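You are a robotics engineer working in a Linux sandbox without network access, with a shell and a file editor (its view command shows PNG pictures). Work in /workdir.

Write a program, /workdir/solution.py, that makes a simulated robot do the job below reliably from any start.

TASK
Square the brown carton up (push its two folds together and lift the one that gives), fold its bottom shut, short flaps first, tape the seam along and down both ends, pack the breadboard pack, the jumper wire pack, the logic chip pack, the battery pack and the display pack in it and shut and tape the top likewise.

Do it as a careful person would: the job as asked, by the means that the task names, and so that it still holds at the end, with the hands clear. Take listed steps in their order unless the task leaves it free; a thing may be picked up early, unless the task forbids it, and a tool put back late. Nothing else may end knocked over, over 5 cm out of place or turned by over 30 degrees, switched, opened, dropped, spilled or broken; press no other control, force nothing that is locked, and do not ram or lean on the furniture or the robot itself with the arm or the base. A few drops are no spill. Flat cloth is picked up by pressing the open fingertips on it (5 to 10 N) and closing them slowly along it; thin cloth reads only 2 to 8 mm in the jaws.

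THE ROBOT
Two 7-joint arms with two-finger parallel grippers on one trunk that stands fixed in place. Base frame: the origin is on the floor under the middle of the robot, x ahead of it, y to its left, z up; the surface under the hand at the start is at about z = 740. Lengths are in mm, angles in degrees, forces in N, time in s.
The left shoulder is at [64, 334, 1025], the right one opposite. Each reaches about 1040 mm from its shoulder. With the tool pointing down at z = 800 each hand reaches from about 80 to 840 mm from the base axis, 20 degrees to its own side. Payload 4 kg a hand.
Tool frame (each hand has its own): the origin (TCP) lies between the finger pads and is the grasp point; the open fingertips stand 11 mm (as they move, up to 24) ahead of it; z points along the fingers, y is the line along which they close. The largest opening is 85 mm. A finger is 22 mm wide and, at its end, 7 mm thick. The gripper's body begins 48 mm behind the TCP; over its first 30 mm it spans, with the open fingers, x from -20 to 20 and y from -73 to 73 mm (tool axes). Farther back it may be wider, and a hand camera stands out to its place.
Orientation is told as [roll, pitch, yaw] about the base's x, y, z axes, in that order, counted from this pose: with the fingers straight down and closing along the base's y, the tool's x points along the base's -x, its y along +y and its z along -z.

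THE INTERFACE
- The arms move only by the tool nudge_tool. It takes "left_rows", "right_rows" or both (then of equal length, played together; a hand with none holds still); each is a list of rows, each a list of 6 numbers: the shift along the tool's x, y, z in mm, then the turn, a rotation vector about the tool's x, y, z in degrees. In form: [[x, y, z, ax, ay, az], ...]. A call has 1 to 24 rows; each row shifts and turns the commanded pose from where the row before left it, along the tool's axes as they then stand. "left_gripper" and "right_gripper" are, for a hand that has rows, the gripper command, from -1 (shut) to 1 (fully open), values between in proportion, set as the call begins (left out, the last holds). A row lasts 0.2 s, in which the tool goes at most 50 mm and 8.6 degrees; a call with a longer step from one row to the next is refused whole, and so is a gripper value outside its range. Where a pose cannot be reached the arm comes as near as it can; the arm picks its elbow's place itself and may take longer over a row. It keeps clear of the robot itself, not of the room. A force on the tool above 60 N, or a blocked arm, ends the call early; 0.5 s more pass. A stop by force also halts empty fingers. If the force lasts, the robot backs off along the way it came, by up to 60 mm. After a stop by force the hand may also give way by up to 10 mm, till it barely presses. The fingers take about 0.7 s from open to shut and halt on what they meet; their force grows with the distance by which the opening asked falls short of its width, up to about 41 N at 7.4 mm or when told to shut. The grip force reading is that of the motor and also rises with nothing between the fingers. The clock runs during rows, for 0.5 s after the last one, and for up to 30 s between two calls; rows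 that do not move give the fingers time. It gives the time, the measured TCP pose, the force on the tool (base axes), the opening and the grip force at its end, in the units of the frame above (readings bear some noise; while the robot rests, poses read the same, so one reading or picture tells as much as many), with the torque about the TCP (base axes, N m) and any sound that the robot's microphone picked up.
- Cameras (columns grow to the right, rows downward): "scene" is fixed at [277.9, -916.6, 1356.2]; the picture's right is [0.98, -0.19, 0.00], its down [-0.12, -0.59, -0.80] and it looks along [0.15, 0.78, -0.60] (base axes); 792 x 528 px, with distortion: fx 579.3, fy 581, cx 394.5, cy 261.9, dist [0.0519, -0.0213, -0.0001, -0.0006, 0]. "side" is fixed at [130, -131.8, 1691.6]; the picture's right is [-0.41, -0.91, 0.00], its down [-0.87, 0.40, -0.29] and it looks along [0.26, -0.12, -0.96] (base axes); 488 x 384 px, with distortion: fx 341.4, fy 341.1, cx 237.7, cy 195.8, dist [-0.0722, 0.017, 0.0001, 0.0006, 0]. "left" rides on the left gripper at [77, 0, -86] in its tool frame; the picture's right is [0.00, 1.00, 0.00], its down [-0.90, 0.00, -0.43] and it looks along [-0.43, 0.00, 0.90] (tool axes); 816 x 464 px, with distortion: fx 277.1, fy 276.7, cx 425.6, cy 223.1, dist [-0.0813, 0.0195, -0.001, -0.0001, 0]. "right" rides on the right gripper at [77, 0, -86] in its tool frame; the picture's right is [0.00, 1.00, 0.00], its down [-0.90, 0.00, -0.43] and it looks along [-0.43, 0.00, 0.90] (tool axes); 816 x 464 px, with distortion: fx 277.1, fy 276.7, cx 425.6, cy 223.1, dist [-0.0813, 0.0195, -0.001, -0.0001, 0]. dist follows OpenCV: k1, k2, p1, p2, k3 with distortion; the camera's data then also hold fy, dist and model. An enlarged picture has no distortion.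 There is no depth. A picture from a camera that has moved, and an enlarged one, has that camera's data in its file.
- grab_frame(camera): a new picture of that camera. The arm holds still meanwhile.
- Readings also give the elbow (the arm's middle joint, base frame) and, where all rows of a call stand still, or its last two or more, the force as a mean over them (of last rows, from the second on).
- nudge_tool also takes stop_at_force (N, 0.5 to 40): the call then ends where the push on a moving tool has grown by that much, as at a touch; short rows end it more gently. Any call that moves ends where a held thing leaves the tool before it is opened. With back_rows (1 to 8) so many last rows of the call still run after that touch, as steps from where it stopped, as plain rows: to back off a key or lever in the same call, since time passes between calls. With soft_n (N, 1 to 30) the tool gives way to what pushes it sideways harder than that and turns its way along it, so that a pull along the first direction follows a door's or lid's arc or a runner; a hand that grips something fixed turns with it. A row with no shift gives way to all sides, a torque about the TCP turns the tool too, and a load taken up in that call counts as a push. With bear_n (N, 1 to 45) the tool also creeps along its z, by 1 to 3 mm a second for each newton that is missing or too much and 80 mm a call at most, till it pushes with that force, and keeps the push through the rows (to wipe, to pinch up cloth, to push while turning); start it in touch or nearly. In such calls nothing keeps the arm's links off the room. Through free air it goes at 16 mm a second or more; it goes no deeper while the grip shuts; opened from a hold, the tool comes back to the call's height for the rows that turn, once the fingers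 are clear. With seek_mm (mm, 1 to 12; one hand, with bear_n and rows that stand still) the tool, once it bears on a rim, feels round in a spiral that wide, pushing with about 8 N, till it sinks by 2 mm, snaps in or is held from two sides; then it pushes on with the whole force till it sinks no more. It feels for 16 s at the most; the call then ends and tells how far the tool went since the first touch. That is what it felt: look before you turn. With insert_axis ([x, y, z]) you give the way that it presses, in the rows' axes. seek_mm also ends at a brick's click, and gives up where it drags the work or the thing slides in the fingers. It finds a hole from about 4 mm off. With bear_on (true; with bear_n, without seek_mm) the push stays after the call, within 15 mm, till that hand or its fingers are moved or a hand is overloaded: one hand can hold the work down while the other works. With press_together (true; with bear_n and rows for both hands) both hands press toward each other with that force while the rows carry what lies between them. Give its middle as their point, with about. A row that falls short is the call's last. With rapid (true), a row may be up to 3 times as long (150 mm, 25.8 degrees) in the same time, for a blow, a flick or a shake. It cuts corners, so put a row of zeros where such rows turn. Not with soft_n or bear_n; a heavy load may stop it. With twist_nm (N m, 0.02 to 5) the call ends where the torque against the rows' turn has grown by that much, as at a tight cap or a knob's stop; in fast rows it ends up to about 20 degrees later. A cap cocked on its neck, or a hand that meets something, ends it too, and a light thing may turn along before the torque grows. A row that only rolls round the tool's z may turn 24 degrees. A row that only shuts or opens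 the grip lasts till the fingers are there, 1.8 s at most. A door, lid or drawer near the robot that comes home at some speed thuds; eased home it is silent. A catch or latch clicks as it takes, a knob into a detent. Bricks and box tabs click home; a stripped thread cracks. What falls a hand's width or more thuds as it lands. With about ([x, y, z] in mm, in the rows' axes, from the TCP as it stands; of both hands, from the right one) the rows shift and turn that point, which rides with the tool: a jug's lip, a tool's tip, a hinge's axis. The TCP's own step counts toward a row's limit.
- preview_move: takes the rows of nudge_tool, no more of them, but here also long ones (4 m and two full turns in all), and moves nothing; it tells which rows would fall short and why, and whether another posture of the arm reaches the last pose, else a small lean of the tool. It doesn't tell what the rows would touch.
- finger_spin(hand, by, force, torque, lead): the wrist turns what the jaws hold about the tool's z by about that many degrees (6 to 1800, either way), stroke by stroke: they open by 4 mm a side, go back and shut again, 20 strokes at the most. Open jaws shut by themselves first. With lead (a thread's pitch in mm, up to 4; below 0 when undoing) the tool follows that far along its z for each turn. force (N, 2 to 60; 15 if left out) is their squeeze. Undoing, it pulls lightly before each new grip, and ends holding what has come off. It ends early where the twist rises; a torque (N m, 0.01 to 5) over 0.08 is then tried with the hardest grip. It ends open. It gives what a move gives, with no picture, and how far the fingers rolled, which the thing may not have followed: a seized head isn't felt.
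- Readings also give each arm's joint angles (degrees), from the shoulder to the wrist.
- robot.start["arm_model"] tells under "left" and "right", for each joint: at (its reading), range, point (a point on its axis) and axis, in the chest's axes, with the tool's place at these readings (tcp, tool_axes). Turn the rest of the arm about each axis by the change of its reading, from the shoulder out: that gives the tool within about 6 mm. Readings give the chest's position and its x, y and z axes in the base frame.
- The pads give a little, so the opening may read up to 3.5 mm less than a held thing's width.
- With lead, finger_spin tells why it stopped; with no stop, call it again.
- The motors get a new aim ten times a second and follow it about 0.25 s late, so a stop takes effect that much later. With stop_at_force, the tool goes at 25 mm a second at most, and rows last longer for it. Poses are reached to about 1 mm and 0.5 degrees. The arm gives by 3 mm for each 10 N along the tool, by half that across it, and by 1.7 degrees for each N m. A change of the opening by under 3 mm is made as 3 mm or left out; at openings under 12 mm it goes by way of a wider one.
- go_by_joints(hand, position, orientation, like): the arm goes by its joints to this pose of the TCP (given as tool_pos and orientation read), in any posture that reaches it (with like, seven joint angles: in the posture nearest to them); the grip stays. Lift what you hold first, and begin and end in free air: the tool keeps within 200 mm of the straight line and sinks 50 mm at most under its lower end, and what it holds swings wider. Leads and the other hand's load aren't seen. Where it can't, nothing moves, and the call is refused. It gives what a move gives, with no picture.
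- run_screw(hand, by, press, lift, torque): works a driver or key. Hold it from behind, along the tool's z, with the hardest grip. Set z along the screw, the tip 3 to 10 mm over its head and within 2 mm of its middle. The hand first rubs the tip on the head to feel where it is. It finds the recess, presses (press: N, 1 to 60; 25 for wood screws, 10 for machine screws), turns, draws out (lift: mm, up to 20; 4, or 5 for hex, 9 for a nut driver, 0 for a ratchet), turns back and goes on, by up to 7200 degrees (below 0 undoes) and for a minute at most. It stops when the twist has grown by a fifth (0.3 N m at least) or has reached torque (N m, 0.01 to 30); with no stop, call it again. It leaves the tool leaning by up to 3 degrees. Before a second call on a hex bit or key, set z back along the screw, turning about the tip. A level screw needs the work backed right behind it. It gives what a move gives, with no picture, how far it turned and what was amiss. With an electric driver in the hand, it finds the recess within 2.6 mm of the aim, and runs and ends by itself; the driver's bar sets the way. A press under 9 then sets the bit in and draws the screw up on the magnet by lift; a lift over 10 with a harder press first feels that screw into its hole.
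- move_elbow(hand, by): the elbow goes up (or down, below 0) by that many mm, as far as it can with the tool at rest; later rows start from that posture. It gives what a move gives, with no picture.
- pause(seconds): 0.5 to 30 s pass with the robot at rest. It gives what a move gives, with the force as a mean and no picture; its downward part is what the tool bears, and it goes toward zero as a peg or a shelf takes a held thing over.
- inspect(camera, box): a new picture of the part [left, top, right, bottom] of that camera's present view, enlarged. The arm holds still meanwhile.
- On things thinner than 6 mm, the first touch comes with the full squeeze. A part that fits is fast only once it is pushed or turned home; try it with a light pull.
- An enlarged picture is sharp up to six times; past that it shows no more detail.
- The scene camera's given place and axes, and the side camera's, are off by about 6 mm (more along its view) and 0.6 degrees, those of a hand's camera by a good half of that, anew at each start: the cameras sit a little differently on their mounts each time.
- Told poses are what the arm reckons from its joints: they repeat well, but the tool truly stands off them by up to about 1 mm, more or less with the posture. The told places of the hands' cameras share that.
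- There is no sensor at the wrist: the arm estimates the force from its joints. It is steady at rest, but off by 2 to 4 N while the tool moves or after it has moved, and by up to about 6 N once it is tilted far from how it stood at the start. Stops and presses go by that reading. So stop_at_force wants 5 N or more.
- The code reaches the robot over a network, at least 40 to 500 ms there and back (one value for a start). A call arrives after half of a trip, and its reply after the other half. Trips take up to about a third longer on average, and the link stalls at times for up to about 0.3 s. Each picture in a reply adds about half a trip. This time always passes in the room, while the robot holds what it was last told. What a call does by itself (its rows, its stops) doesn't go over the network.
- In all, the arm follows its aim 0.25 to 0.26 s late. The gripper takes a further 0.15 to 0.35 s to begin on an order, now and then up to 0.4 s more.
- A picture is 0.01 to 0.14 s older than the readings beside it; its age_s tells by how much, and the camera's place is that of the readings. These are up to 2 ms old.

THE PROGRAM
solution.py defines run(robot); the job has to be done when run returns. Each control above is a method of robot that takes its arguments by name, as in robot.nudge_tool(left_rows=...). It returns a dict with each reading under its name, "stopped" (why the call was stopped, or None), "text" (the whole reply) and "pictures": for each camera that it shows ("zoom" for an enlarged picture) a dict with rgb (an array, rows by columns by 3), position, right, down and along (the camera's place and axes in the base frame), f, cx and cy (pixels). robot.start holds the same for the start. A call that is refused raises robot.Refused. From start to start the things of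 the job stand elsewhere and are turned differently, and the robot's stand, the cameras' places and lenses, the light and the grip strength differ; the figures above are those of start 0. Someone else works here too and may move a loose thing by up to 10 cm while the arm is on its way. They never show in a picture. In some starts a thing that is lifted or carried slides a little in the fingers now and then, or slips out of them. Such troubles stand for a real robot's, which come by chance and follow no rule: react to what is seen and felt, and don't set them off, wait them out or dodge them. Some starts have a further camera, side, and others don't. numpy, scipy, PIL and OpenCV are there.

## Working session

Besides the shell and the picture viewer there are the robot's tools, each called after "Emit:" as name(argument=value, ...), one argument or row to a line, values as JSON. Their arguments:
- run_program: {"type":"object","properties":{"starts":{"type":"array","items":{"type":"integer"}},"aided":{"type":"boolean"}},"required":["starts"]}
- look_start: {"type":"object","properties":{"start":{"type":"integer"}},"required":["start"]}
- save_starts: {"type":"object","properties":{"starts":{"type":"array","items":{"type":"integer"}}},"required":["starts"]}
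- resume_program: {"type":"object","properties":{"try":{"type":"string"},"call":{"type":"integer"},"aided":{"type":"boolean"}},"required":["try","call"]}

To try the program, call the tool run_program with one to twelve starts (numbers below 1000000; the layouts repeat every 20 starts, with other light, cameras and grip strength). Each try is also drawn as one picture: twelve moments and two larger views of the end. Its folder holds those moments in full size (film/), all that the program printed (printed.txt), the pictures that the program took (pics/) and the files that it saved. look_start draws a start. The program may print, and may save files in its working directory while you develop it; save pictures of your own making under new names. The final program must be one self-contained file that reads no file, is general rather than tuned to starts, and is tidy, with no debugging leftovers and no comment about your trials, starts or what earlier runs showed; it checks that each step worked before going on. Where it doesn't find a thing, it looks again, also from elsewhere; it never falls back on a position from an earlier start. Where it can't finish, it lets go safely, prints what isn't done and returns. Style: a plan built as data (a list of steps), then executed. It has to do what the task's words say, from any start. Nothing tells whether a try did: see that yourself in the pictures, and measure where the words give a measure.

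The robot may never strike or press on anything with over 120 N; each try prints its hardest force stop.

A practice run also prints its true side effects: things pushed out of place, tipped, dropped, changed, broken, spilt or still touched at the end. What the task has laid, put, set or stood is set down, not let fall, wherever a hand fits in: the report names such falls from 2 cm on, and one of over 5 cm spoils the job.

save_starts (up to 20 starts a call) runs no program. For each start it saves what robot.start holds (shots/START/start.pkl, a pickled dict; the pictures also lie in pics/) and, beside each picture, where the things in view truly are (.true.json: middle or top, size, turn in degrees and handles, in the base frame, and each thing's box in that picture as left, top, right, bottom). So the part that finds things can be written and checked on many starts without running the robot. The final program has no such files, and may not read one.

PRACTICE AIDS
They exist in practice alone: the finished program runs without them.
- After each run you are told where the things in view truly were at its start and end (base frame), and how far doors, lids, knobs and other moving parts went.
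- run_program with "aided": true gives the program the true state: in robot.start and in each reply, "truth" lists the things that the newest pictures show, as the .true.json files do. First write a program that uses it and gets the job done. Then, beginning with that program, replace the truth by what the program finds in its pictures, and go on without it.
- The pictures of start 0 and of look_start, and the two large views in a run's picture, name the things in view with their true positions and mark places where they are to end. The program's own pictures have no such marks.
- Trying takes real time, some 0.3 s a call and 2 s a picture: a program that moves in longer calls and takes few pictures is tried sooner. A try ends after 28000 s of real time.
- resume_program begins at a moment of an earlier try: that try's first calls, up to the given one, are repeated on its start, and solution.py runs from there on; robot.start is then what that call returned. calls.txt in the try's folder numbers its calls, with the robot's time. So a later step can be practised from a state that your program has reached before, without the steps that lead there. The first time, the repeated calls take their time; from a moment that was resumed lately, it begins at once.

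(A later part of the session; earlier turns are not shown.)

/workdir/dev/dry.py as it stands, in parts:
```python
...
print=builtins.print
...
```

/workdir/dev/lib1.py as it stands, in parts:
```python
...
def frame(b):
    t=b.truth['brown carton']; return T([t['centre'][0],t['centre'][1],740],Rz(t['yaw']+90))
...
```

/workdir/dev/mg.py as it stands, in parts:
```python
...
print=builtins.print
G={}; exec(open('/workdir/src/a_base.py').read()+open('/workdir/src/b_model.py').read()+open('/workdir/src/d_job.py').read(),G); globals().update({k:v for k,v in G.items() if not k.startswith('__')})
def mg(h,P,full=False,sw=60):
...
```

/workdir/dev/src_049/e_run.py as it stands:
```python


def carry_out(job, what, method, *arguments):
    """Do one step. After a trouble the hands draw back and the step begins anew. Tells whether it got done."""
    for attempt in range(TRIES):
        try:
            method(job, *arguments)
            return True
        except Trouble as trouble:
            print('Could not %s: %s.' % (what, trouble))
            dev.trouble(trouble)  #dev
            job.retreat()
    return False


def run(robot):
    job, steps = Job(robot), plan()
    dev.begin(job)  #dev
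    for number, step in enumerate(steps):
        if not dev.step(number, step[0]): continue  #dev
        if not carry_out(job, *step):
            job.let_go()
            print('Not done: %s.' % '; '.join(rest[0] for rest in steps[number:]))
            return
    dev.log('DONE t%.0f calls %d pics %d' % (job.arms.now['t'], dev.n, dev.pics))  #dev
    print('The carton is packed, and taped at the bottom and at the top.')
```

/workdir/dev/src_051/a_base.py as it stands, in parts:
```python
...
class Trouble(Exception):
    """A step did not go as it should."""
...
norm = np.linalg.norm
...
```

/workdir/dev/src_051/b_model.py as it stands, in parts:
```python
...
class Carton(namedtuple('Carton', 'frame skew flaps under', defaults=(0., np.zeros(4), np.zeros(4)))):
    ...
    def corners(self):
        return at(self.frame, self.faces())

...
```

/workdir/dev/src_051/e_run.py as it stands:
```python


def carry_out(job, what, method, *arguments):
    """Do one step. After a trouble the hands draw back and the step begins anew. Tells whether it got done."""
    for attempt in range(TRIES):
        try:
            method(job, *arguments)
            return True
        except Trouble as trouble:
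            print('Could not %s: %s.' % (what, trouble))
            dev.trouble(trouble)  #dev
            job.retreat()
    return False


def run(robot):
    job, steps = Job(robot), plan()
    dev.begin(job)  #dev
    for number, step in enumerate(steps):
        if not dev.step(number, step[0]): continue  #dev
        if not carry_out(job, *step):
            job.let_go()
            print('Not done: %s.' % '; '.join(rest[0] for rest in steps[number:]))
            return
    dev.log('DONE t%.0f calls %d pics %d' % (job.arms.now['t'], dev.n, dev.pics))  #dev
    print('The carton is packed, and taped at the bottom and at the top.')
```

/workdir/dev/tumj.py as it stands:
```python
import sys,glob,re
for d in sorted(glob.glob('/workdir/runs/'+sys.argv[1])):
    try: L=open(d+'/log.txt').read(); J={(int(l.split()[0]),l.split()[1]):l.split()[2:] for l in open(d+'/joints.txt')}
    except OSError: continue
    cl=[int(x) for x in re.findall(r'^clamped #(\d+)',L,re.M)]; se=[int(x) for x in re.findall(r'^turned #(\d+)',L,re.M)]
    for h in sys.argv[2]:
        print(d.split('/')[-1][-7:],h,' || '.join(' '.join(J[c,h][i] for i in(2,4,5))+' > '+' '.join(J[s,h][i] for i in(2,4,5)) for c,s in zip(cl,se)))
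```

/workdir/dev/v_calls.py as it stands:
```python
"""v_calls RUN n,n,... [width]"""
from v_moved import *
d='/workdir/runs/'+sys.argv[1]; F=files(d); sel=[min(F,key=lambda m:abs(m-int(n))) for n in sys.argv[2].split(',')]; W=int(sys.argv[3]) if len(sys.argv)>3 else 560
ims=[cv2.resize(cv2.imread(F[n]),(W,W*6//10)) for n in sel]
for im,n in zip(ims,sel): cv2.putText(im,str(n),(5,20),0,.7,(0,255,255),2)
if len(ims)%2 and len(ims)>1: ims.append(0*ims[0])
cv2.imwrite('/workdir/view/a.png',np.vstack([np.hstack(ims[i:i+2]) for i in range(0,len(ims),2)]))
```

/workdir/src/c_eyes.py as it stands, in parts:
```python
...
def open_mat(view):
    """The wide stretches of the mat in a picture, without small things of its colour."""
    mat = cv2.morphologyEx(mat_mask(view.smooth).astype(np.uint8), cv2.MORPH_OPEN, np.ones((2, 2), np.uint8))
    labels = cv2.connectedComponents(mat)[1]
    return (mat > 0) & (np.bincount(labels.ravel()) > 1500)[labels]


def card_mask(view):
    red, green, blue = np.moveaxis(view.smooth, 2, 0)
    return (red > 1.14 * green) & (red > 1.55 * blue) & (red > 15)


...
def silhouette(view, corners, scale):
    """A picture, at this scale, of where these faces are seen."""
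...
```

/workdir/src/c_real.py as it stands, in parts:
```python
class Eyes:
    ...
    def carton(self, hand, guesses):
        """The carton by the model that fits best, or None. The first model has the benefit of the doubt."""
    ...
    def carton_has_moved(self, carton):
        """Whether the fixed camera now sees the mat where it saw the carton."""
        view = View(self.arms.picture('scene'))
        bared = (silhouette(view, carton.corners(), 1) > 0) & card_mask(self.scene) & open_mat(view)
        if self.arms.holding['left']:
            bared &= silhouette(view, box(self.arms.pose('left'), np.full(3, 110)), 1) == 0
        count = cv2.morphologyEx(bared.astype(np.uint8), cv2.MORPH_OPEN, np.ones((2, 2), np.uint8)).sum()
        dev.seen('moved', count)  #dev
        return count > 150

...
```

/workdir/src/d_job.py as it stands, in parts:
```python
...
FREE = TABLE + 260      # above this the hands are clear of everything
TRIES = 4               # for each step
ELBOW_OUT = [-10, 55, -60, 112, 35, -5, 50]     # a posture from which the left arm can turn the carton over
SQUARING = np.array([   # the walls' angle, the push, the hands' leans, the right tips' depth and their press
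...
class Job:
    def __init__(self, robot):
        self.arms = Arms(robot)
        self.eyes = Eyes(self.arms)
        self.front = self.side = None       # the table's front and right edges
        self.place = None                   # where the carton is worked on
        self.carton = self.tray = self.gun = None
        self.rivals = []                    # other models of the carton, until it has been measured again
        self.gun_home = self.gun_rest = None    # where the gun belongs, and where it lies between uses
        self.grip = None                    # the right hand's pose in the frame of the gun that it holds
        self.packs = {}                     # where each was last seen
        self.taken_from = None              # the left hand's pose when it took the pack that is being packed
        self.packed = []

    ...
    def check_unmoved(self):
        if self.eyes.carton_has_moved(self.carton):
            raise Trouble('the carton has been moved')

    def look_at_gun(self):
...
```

View /workdir/view/a.png

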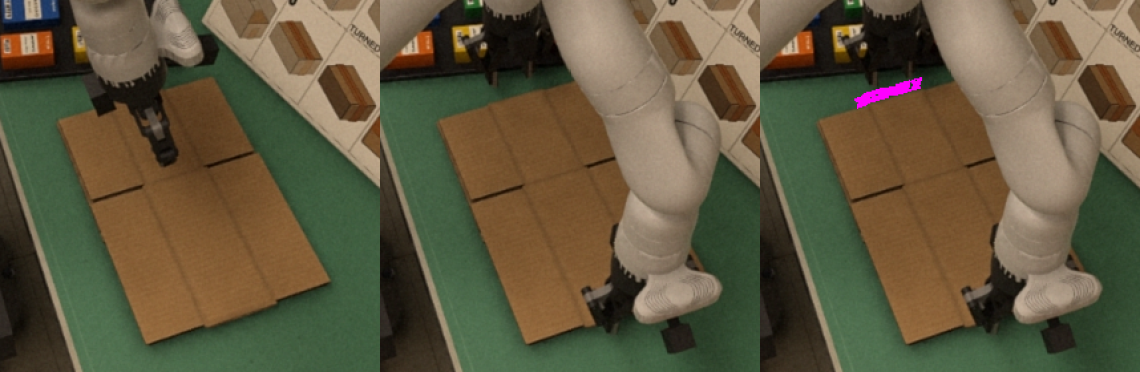

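```bash
cd /workdir && python3 - <<'E'
def sub(f,a,b):
    s=open(f).read(); assert s.count(a)==1,(f,a,s.count(a)); open(f,'w').write(s.replace(a,b))
sub('src/c_real.py','''        bared = (silhouette(view, carton.corners(), 1) > 0) & card_mask(self.scene) & open_mat(view)
''','''        card = (silhouette(view, carton.corners(), 1) > 0) & card_mask(self.scene)
        bared = card & open_mat(view)
''')
sub('src/c_real.py','return count > 150','return count > max(150, 0.025 * card.sum())')
sub('src/d_job.py','''        if self.eyes.carton_has_moved(self.carton):
            raise Trouble('the carton has been moved')
''','''        """Raise an alarm if the carton seems moved, unless it was found unmoved here after such an alarm."""
        place = self.carton.frame[:3, 3]
        if norm(place - self.doubted) > 4 and self.eyes.carton_has_moved(self.carton):
            self.doubted = place
            raise Trouble('the carton seems to have been moved')
''')
sub('src/d_job.py','''        self.gun_home = self''','''        self.doubted = np.zeros(3)          # where it stood when it last seemed to have been moved
        self.gun_home = self''')
E
for s in 48 54 55; do grep -v "hardest\|heard: rip" runs/055_start$s/log.txt | grep -B2 -A6 TROUBLE | sed 's/|l .*|r/|r/; s/| C.*//' | cut -c1-140; done; grep -h "  tape #" runs/055_*/log.txt | awk '{print $3, $4}' | sort | uniq -c | tr '\n' ';'; grep -h "^a45" runs/055_*/log.txt | sed 's/ w4.//g; s/C(.*)y//' | cut -c1-110 | head -12
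```

```text
grip jumper wire pack #247 t561 |r d(0.0,0.0,0.0) F(0,0,-3) w40 
  TXT#248 stopped in row 4 (left hand): the held thing left the tool; the commanded pose is now the measured one
TROUBLE the left hand lost what it held ['pack:1386', 'take_pack:1440', 'move:269', 'move:263', 'check_holds:284']
trouble #249 t564 |r d(0.0,0.0,0.0) F(0,0,-2) w40 
  pack #256 jumpe None [0.21, 0.04]
  pack #258 jumpe (334.8,319.0,758.0) off (0.6,1.0,0.0) err (1.8,1.0,0.0) -0.1 [0.88, 1.0]
  pack #260 jumpe (410.3,297.2,758.0) off (75.6,-21.7,0.0) err (0.3,0.2,0.0) 0.2 [0.9, 0.73]
  pack #262 jumpe (410.5,298.0,758.0) off (0.2,0.8,0.0) err (0.5,1.0,0.0) -0.0 [1.01, 0.79]
grip jumper wire pack #265 t592 |r d(-0.1,-0.0,-0.1) F(-0,0,1) w46 
grip jumper wire pack #220 t497 |r d(0.0,0.0,0.0) F(1,-1,-1) w40 
  TXT#221 stopped in row 4 (left hand): the held thing left the tool; the commanded pose is now the measured one
TROUBLE the left hand lost what it held ['pack:1386', 'take_pack:1440', 'move:269', 'move:263', 'check_holds:284']
trouble #222 t500 |r d(-0.1,0.1,0.0) F(1,-1,-1) w40 
  pack #229 jumpe None [0.24, 0.02]
  pack #231 jumpe (302.5,99.6,758.0) off (-2.7,0.2,0.0) err (-2.5,1.6,0.0) 0.1 [0.99, 1.0]
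  pack #233 jumpe (303.8,98.9,758.0) off (1.3,-0.8,0.0) err (-1.2,0.9,0.0) 0.1 [1.04, 0.75]
grip jumper wire pack #236 t521 |r d(0.0,-0.1,0.0) F(0,-0,-1) w46 
  TXT#242 stopped in row 9 (left hand): touch
straddle #121 t252 |r d(-0.3,-0.1,-0.4) F(-1,-0,-7) w22 M0.09 R(450.2,-23.1,41.3) 
  TXT#122 stopped in row 6 (right hand): the held thing left the tool; the commanded pose is now the measured one
TROUBLE the right hand lost what it held ['tape_seam:1620', 'move:263', 'check_holds:284']
trouble #122 t254 |r d(0.0,0.0,0.0) F(2,-3,-1) w0 
  carton #129 0 of 0.94/0.95 at (407.4,-234.3) yaw -61.1 moved (-10.5,-1.1) skew -0.6 flaps [50. 51. 88. 88.] err (-1.1,-3.3,0.0)
  J#131 left [ -56  -10 -111  124    5   -4    5]
  J#132 left [ -78  -21 -130  133   12  -24   -5]
  J#133 left [ -90  -46 -141  137    7  -51  -11]
clamped #135 t278 |r d(8.8,0.3,0.1) F(12,-2,2) w40 
--
  tape #442 0 1.00 [0.2, 0.29, 0.43, 0.47]
  tape #444 -1 0.60 [0.04, 0.08, 0.19, 0.29]
TROUBLE the tape is missing on the near end ['tape_seam:1665', 'check_tape:1674']
trouble #444 t834 |r d(-0.2,0.5,0.7) F(-0,-0,-7) w22 M-0.06 R(452.8,-16.7,133.7) 
  grip #450 (3.3,-0.8,-18.8) lean 38.8
  J#451 right [ -54   42    2  134 -118   38  172]
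  TXT#452 stopped in row 7 (right hand): touch
laid #452 t845 |r d(0.0,0.0,0.0) F(-1,-1,-3) w22 M0.05 R(428.5,-48.9,-65.1) 
  gun #455 (476.2,-561.5) -0 err (-0.8,2.5) -0.2
      1 -1 0.60;     22 -1 1.00;     23 0 1.00;     22 1 1.00;a45 #15 t45 |l d(2.5,3.0,-1.4) F(2,6,1) |r d(0.9,-3.5,0.9) F(-1,-6,1) | -90 t0 lw=42
a45 #35 t66 |l d(-0.2,2.7,-1.0) F(-1,6,-1) |r d(1.5,-1.6,1.0) F(-1,-4,3) | lw=44
a45 #16 t52 |l d(1.0,3.7,-1.5) F(-0,4,-1) |r d(-0.3,-1.7,1.1) F(1,-4,2) | lw=44
a45 #35 t79 |l d(-0.0,3.0,-0.8) F(0,7,-2) |r d(1.2,-1.8,0.9) F(1,-4,2) | lw=44
a45 #35 t68 |l d(-0.2,2.6,-1.3) F(-1,3,-1) |r d(0.3,-2.9,-0.4) F(-2,-3,1) | -87 t0 lw=43
a45 #35 t75 |l d(0.2,3.6,-2.2) F(0,3,-2) |r d(0.7,-2.3,0.3) F(1,-4,-1) | -79 t0 lw=42
a45 #15 t44 |l d(0.8,3.8,-1.2) F(1,4,-1) |r d(-0.6,-2.6,1.2) F(-0,-4,-0) | lw=42
a45 #35 t70 |l d(-1.1,2.2,-1.5) F(2,0,-1) |r d(2.3,-2.3,0.2) F(-2,-4,-2) | lw=43
a45 #35 t78 |l d(0.1,1.9,-0.7) F(1,3,-2) |r d(0.5,-2.9,0.4) F(-0,-5,0) | lw=44
a45 #38 t78 |l d(-0.1,3.4,-1.9) F(-1,5,0) |r d(0.2,-2.5,1.4) F(-1,-3,1) | lw=42
a45 #35 t71 |l d(0.6,3.5,-2.1) F(0,3,-2) |r d(0.6,-2.6,0.4) F(-1,-2,3) | lw=43Traceback (most recent call last):
  File "<stdin>", line 16, in <module>
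  File "<stdin>", line 2, in sub
AssertionError: ('src/d_job.py', '        self.gun_home = self', 2)
```

```bash
cd /workdir && python3 - <<'E'
def sub(f,a,b):
    s=open(f).read(); assert s.count(a)==1,(f,a,s.count(a)); open(f,'w').write(s.replace(a,b))
sub('src/d_job.py','''        self.gun_home = self.gun_rest = None''','''        self.doubted = np.zeros(3)          # where it stood when it last seemed to have been moved
        self.gun_home = self.gun_rest = None''')
E
python3 dev/tumj.py '055*' l | cut -c1-120; grep -v "heard: rip" runs/055_start55/log.txt | awk '/== 5/,/clamped/' | sed 's/|l .*|r/|r/' | cut -c1-170 | head -14;  grep -E "^12[0-3] r" runs/055_start55/joints.txt; ./py dev/v_calls.py 055_start55 115,120,123,128 480
```

```text
start40 l 
start41 l -46 31 -16 > -72 -1 78 || -150 -11 -40 > -159 97 -108 || -55 20 -13 > -63 -11 61
start42 l -39 26 -28 > -74 1 78 || -151 -13 -39 > -159 96 -109 || -51 28 -17 > -70 -3 61
start46 l -53 25 -13 > -65 -8 77 || -151 -15 -39 > -156 94 -110 || -53 23 -16 > -66 -8 60
start48 l -46 24 -25 > -68 -5 71 || -161 -39 -40 > -158 97 -108 || -52 22 -19 > -66 -8 53
start49 l -39 25 -23 > -73 0 78 || -152 -9 -40 > -157 95 -109 || -54 22 -13 > -65 -10 61
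start51 l -29 24 -24 > -78 5 91 || -14 -12 -47 > -84 10 82 || -60 18 1 > -60 -15 72
start54 l -55 25 -10 > -62 -12 71 || -160 -39 -40 > -158 97 -107 || -51 17 -24 > -65 -10 53
start55 l -57 23 -5 > -60 -13 78 || -141 8 -46 > -146 -10 -35 || -148 -9 -40 > -157 95 -109 || -54 29 -12 > -69 -5 59
start56 l -38 9 -42 > -68 -5 71 || -160 -39 -39 > -158 97 -108 || -51 22 -20 > -66 -9 54
start58 l -35 17 -41 > -74 2 70 || -160 -38 -39 > -158 97 -108 || -51 18 -22 > -65 -10 54
start59 l -55 28 -5 > -66 -8 71 || -160 -38 -40 > -158 97 -108 || -51 18 -22 > -65 -10 54
== 5 tape the bottom (after call 104, t226)
  gun #106 (477.0,-561.7) -0 err (0.0,3.3) -0.5
  gun #108 (477.5,-561.4) -0 err (0.5,3.6) -0.4
gun #113 t242 |r d(-1.2,-0.4,0.3) F(1,0,-5) w22 M-0.13 R(425.0,-56.4,60.8) | C(376,-166,861)y-144 t90 bbf=52 fbf=51 ftf=2 lbf=89 lw=88 rbf=89
  grip #115 (0.8,-0.8,-18.8) lean 38.3
  carton #117 0 of 0.92/0.96 at (417.9,-233.2) yaw -54.7 moved (-0.1,-0.1) skew -2.0 flaps [50. 51. 88. 88.] err (-1.1,-3.2,0.0)
straddle #121 t252 |r d(-0.3,-0.1,-0.4) F(-1,-0,-7) w22 M0.09 R(450.2,-23.1,41.3) | C(376,-167,861)y-144 t90 lw=88
  TXT#122 stopped in row 6 (right hand): the held thing left the tool; the commanded pose is now the measured one
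TROUBLE the right hand lost what it held ['tape_seam:1620', 'move:263', 'check_holds:284']
trouble #122 t254 |r d(0.0,0.0,0.0) F(2,-3,-1) w0 | C(377,-167,861)y-145 t90 bbf=86 fbf=87 lw=88 [91.3, 45.0, 32.1, 78.9, 10.1, 37.7, -59.9] [4.4, 9.6, 27.0, 97.4, -24.7,
  carton #129 0 of 0.94/0.95 at (407.4,-234.3) yaw -61.1 moved (-10.5,-1.1) skew -0.6 flaps [50. 51. 88. 88.] err (-1.1,-3.3,0.0)
  J#131 left [ -56  -10 -111  124    5   -4    5]
  J#132 left [ -78  -21 -130  133   12  -24   -5]
  J#133 left [ -90  -46 -141  137    7  -51  -11]
121 r -45 15 1 114 -43 34 78
122 r 4 10 27 97 -25 68 7
```

View /workdir/view/a.png

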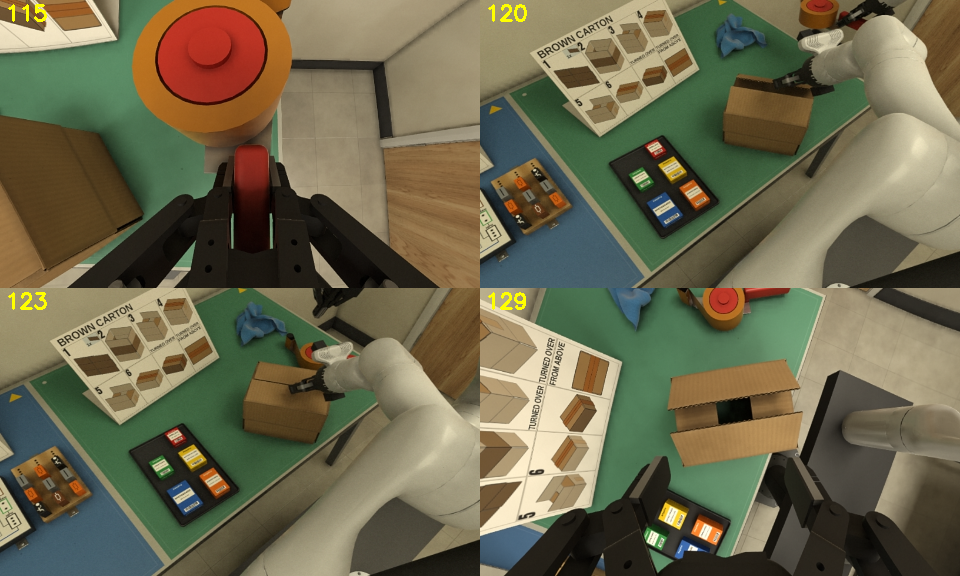

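```bash
cd /workdir && python3 - <<'E'
def sub(f,a,b):
    s=open(f).read(); assert s.count(a)==1,(f,a,s.count(a)); open(f,'w').write(s.replace(a,b))
sub('src/d_job.py','ELBOW_OUT = [-10, 55, -60, 112, 35, -5, 50]','ELBOW_OUT = [20, 48, -48, 118, 0, -35, 50] ')
sub('src/d_job.py','TRIES = 4 ','TRIES = 5 ')
sub('src/e_run.py','except Trouble as trouble:','except (Trouble, ValueError, IndexError, cv2.error) as trouble:')
E
./py dev/dry3.py all "dev.last=8" | grep  "tumble\|TROUB" | sed 's/\[\[.*//' | cut -c1-190; cat build; ./build final; python3 -m pyflakes solution.py 2>&1 | head; python3 - <<'E'
import ast,re
s=open('/workdir/solution.py').read(); t=ast.parse(s)
names=[n.name for n in ast.walk(t) if isinstance(n,(ast.FunctionDef,ast.ClassDef))]+[x.id for n in t.body if isinstance(n,ast.Assign) for g in n.targets for x in ast.walk(g) if isinstance(x,ast.Name)]
names+=list({n.attr for n in ast.walk(t) if isinstance(n,ast.Attribute) and isinstance(n.ctx,ast.Store)})
print('once:',[n for n in names if len(re.findall(r'\b%s\b'%n,s))<2]); print(len(s.split('\n')),'lines; longest',max(map(len,s.split('\n'))),'dev' in s, re.findall(r'\n\n\n\n+',s))
for f in ast.walk(t):
    if isinstance(f,ast.FunctionDef):
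        st={n.id for n in ast.walk(f) if isinstance(n,ast.Name) and isinstance(n.ctx,ast.Store)}|{a.arg for a in f.args.args}; ld={n.id for n in ast.walk(f) if isinstance(n,ast.Name) and isinstance(n.ctx,ast.Load)}
        u=st-ld-{'_','self','attempt'}
        if u: print(f.name,u)
E
```

```text
tumble:1248/8 l-jump | both([(carrier(0, above), 35), (carrie | n=12 7:-88 4:-87 11:-62 0:-49 3:-46 [-10, 42, -71, 117, -86, -1, 156]
tumble:1248/8 r-jump | both([(carrier(0, above), 35), (carrie | n=19 1:-45 5:-45 14:-43 8:-43 18:-43 [-92, 35, -50, 124, -39, 58, 172]
tumble:1248/2 l-jump | both([(carrier(0, above), 35), (carrie | n=5 8:-71 1:-63 2:-61 9:-52 11:-50 [-20, 42, -72, 119, 73, 0, -3]
tumble:1248/8 r-joint | both([(carrier(0, above), 35), (carrie | n=15 5:-0 1:-0 9:-0 12:0 13:0 [-68, 25, -18, 123, -48, 71, 175]
tumble:1254/8 l-jump | both([(carrier(share, 20), -9) for sha | n=5 2:-77 6:-77 12:-77 13:-77 15:-77 [-6, 59, -61, 112, 69, -1, 8]
tumble:1254/7 l-jump | both([(carrier(share, 20), -9) for sha | n=8 3:-43 8:-43 10:-43 14:-43 16:-43 [-11, 62, -70, 117, 24, 0, 10]
tumble:1254/2 l-jump | both([(carrier(share, 20), -9) for sha | n=2 16:-91 7:-68 [-9, 60, -63, 113, 72, 1, -13]
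tumble:1258/8 l-tray | both([(carrier(1), 3), (carrier(1, 20) | n=2 4:1 7:2 
tumble:1258/8 l-pack | both([(carrier(1), 3), (carrier(1, 20) | n=1 4:3 26
#!/bin/bash
# build [setup.py]: development build; build final: the clean program
cd /workdir
if [ "$1" = final ]; then cat src/a_base.py src/b_model.py src/c_view.py src/c_eyes.py src/c_real.py src/d_job.py src/e_run.py | grep -v '#dev$' | python3 -c "import sys,re; print(re.sub(r'\n{4,}','\n\n\n',sys.stdin.read()).rstrip())" > solution.py
else cat src/a_base.py src/b_model.py src/c_view.py src/c_eyes.py src/c_real.py src/d_job.py src/e_run.py src/z_dev.py $1 > solution.py; fi
python3.13: No module named pyflakes
once: ['run', 'force']
1665 lines; longest 130 False []
tray_in {'hue'}
```

```bash
cd /workdir && cat src/c_view.py
```

```text
# ---------------------------------------------------------------- pictures

class View:
    """A picture with its camera, whose pose is the one told unless a better one is given."""

    def __init__(self, picture, pose=None):
        self.rgb = picture['rgb']
        axes = np.stack([picture['right'], picture['down'], picture['along']], 1)
        self.pose = T(picture['position'], Rotation.from_matrix(axes).as_matrix()) if pose is None else pose
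        self.lens = np.array([[picture['f'], 0, picture['cx']], [0, picture.get('fy', picture['f']), picture['cy']],
                              [0, 0, 1.]])
        self.dist = np.array(picture.get('dist', np.zeros(5)), float)
        self.size = np.array(self.rgb.shape[1::-1])
        self.smooth = cv2.GaussianBlur(self.rgb.astype(np.float32), (0, 0), 0.8)
        self.clear = np.ones(self.rgb.shape[:2], np.uint8)

    def hide_fingers(self, tool, opening):
        """Mark the part of the picture that the hand itself fills."""
        half, tip = opening / 2, tip_ahead(opening)
        for side in (-1, 1):
            parts = ([(x, y, z) for x in (-12, 12) for y, z in ((half - 1, tip + 1), (half + 9, tip + 1),
                                                                (half - 1, tip - 42), (half + 15, tip - 30))],
                     [(x, y, z) for x in (-20, 20) for y, z in ((half - 1, tip - 41), (half + 16, tip - 41),
                                                                (half / 2 - 5, -51), (76, -68))],
                     [(20, y, z) for y in (0, 30) for z in (-50, -60)])
            for part in parts:
                hull = cv2.convexHull(self.pixels(at(tool, np.multiply(part, [1, side, 1]))).astype(np.int32))
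                cv2.fillConvexPoly(self.clear, hull, 0)
        self.clear = np.minimum.accumulate(self.clear, 0)

    def pixels(self, points):
        local = at(inv(self.pose), np.reshape(points, (-1, 3)))
        x, y = local[:, :2].T / np.maximum(local[:, 2], 1)
        k1, k2, p1, p2, k3 = self.dist
        r = np.minimum(x * x + y * y, 5)
        gain = 1 + r * (k1 + r * (k2 + r * k3))
        bent = np.stack([x * gain + 2 * p1 * x * y + p2 * (r + 2 * x * x),
                         y * gain + 2 * p2 * x * y + p1 * (r + 2 * y * y)], 1)
        return bent * np.diag(self.lens)[:2] + self.lens[:2, 2]

    def rays(self, pixels):
        flat = cv2.undistortPointsIter(np.reshape(pixels, (-1, 1, 2)).astype(float), self.lens, self.dist,
                                       None, None, (3, 20, 1e-6)).reshape(-1, 2)
        return np.c_[flat, np.ones(len(flat))] @ self.pose[:3, :3].T

    def on_level(self, pixels, height):
        """Where the pixels' rays meet a level plane."""
        rays = self.rays(pixels)
        return self.pose[:3, 3] + rays * (height - self.pose[2, 3]) / np.minimum(rays[:, 2:], -1e-3)

    def inside(self, pixels, margin=3):
        """Which pixels lie in the picture and clear of the hand."""
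        column, row = np.moveaxis(np.clip(pixels, 0, self.size - 1).astype(int), -1, 0)
        return ((pixels >= margin) & (pixels < self.size - margin)).all(-1) & (self.clear[row, column] > 0)

    def from_above(self, middle, reach, grain):
        """The level plane through a point as seen from straight above: colours, what is seen, and places."""
        steps = np.arange(-reach, reach + 1e-6, grain)
        places = np.stack(np.meshgrid(middle[0] + steps, middle[1] + steps, middle[2], indexing='ij'), -1)[:, :, 0]
        pixels = self.pixels(places).reshape(len(steps), len(steps), 2)
        return self.sample(self.smooth, pixels), self.inside(pixels, 1), places

    def sample(self, image, pixels):
        pixels = np.asarray(pixels, np.float32)
        return cv2.remap(image, pixels[..., 0], pixels[..., 1], cv2.INTER_LINEAR, borderMode=cv2.BORDER_REPLICATE)

    def edges(self, image, points, beyond, reach):
        """Where the image falls most steeply on the way from each point toward its partner in `beyond`.

        Returns the pixels found, the directions of search and the steepness there.
        """
        start = self.pixels(points)
        way = self.pixels(beyond) - start
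        way /= np.maximum(norm(way, axis=1, keepdims=True), 1e-9)
        steps = np.arange(-reach - 1, reach + 1.01, 0.5)
        profile = self.sample(image, start[:, None] + way[:, None] * steps[:, None])
        fall = profile[:, :-2] - profile[:, 2:]
        best, rows = fall[:, 1:-1].argmax(1) + 1, np.arange(len(start))
        before, peak, after = (fall[rows, best + k] for k in (-1, 0, 1))
        between = np.clip((after - before) / np.maximum(2 * (2 * peak - before - after), 1e-9), -1, 1)
        found = start + way * (steps[best + 1] + 0.5 * between)[:, None]
        return found, way, np.where(self.inside(found) & self.inside(start), peak, -1)


def fit_outline(view, image, outline, start, reaches, least, spread, expected=None):
    """Fit the numbers of a model so that its outline lies on the image's falling edges.

    outline(numbers) gives points on the edges and points just beyond them; spread tells how far each
    number may lie from the one expected. Returns the numbers and the share of the outline that fits.
    """
    numbers = np.array(start, float)
    expected = numbers if expected is None else expected
    for reach in reaches:
        found, way, steepness = view.edges(image, *outline(numbers), reach)
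        seen = steepness > least

        def misses(trial):
            off = ((view.pixels(outline(trial)[0]) - found) * way).sum(1)
            return np.r_[off[seen], (trial - expected) / spread]

        result = least_squares(misses, numbers, loss='cauchy', f_scale=max(0.4, reach / 8), max_nfev=25)
        numbers = result.x
    return numbers, (abs(result.fun[:seen.sum()]) < 1.2).sum() / max((steepness != -1).sum(), len(seen) / 2)


def line(a, b, out, count):
    """Points along an edge, and points just beyond it."""
    points = np.linspace(a, b, count)
    return points, points + 0.3 * np.asarray(out, float)


def joined(lines):
    return tuple(np.concatenate(part) for part in zip(*lines))


def find_mount(picture, tool):
    """A hand camera's pose in the tool's frame, from the light strips on the sides of the open fingers."""
    view = View(picture)
    light = view.smooth.sum(2)

    def outline(shift):
        lines = []
        for side in (-1, 1):
            inner, outer = side * 44.25, side * 49.5
            lines += [line([FINGER, inner, -24], [FINGER, inner, 4], [0, -side, 0], 20),
                      line([FINGER, outer, -25], [FINGER, outer, -14], [0, side, 0], 10),
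                      line([FINGER, inner + 1.2 * side, -26.5], [FINGER, outer - 1.2 * side, -26.5], [0, 0, -1], 14)]
        return [at(tool, points + shift) for points in joined(lines)]

    grid = np.mgrid[-12:12.1:1.5, -12:12.1:1.5, -15:15.1:1.5].reshape(3, -1).T
    points, beyond = outline(np.zeros(3))
    points = points + (grid @ tool[:3, :3].T)[:, None]
    inner, outer = (view.sample(light, view.pixels(points + sign * 5 * (beyond - outline(np.zeros(3))[0]))
                                .reshape(len(grid), -1, 2)) for sign in (-1, 1))
    best = np.clip(np.log((inner + 20) / (outer + 20)), -1, 0.5).mean(1).argmax()
    shift, share = fit_outline(view, light, outline, grid[best], (6, 5, 4, 3, 2), 0.02 * np.median(inner[best]), 10)
    return T(-shift) @ inv(tool) @ view.pose, share
```

```bash
cd /workdir && ls && wc -l src/* && grep -n "def force\|\.force(\|hue" src/*.py | head -20
```

```text
build
dev
pics
py
res
runs
shots
solution.py
src
start0
view
  315 src/a_base.py
  123 src/b_model.py
  255 src/c_eyes.py
   89 src/c_real.py
   25 src/c_truth.py
  137 src/c_view.py
  778 src/d_job.py
   26 src/e_run.py
   88 src/z_dev.py
 1836 total
src/a_base.py:174:    def force(self, hand):
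src/b_model.py:22:Pack = namedtuple('Pack', 'size hues stack')
src/c_eyes.py:8:def tinted(image, hues, least):
src/c_eyes.py:9:    hue, saturation, value = colours(image)
src/c_eyes.py:10:    return ((hue - hues[0]) % 360 < hues[1] - hues[0]) & (saturation > least) & (value > 0.07)
src/c_eyes.py:194:    hue, saturation, value = colours(image)
src/c_eyes.py:210:    signal = seen * (tinted(image, pack.hues, 0.36).astype(np.float32) - ((saturation < 0.3) & (value > 0.45)))
src/z_dev.py:39:        for h in HANDS: o+=' |%s d%s F%s w%.0f'%(h[0],f1(R@a.give(h)),'('+','.join('%.0f'%x for x in R@a.force(h))+')',a.opening(h))
```

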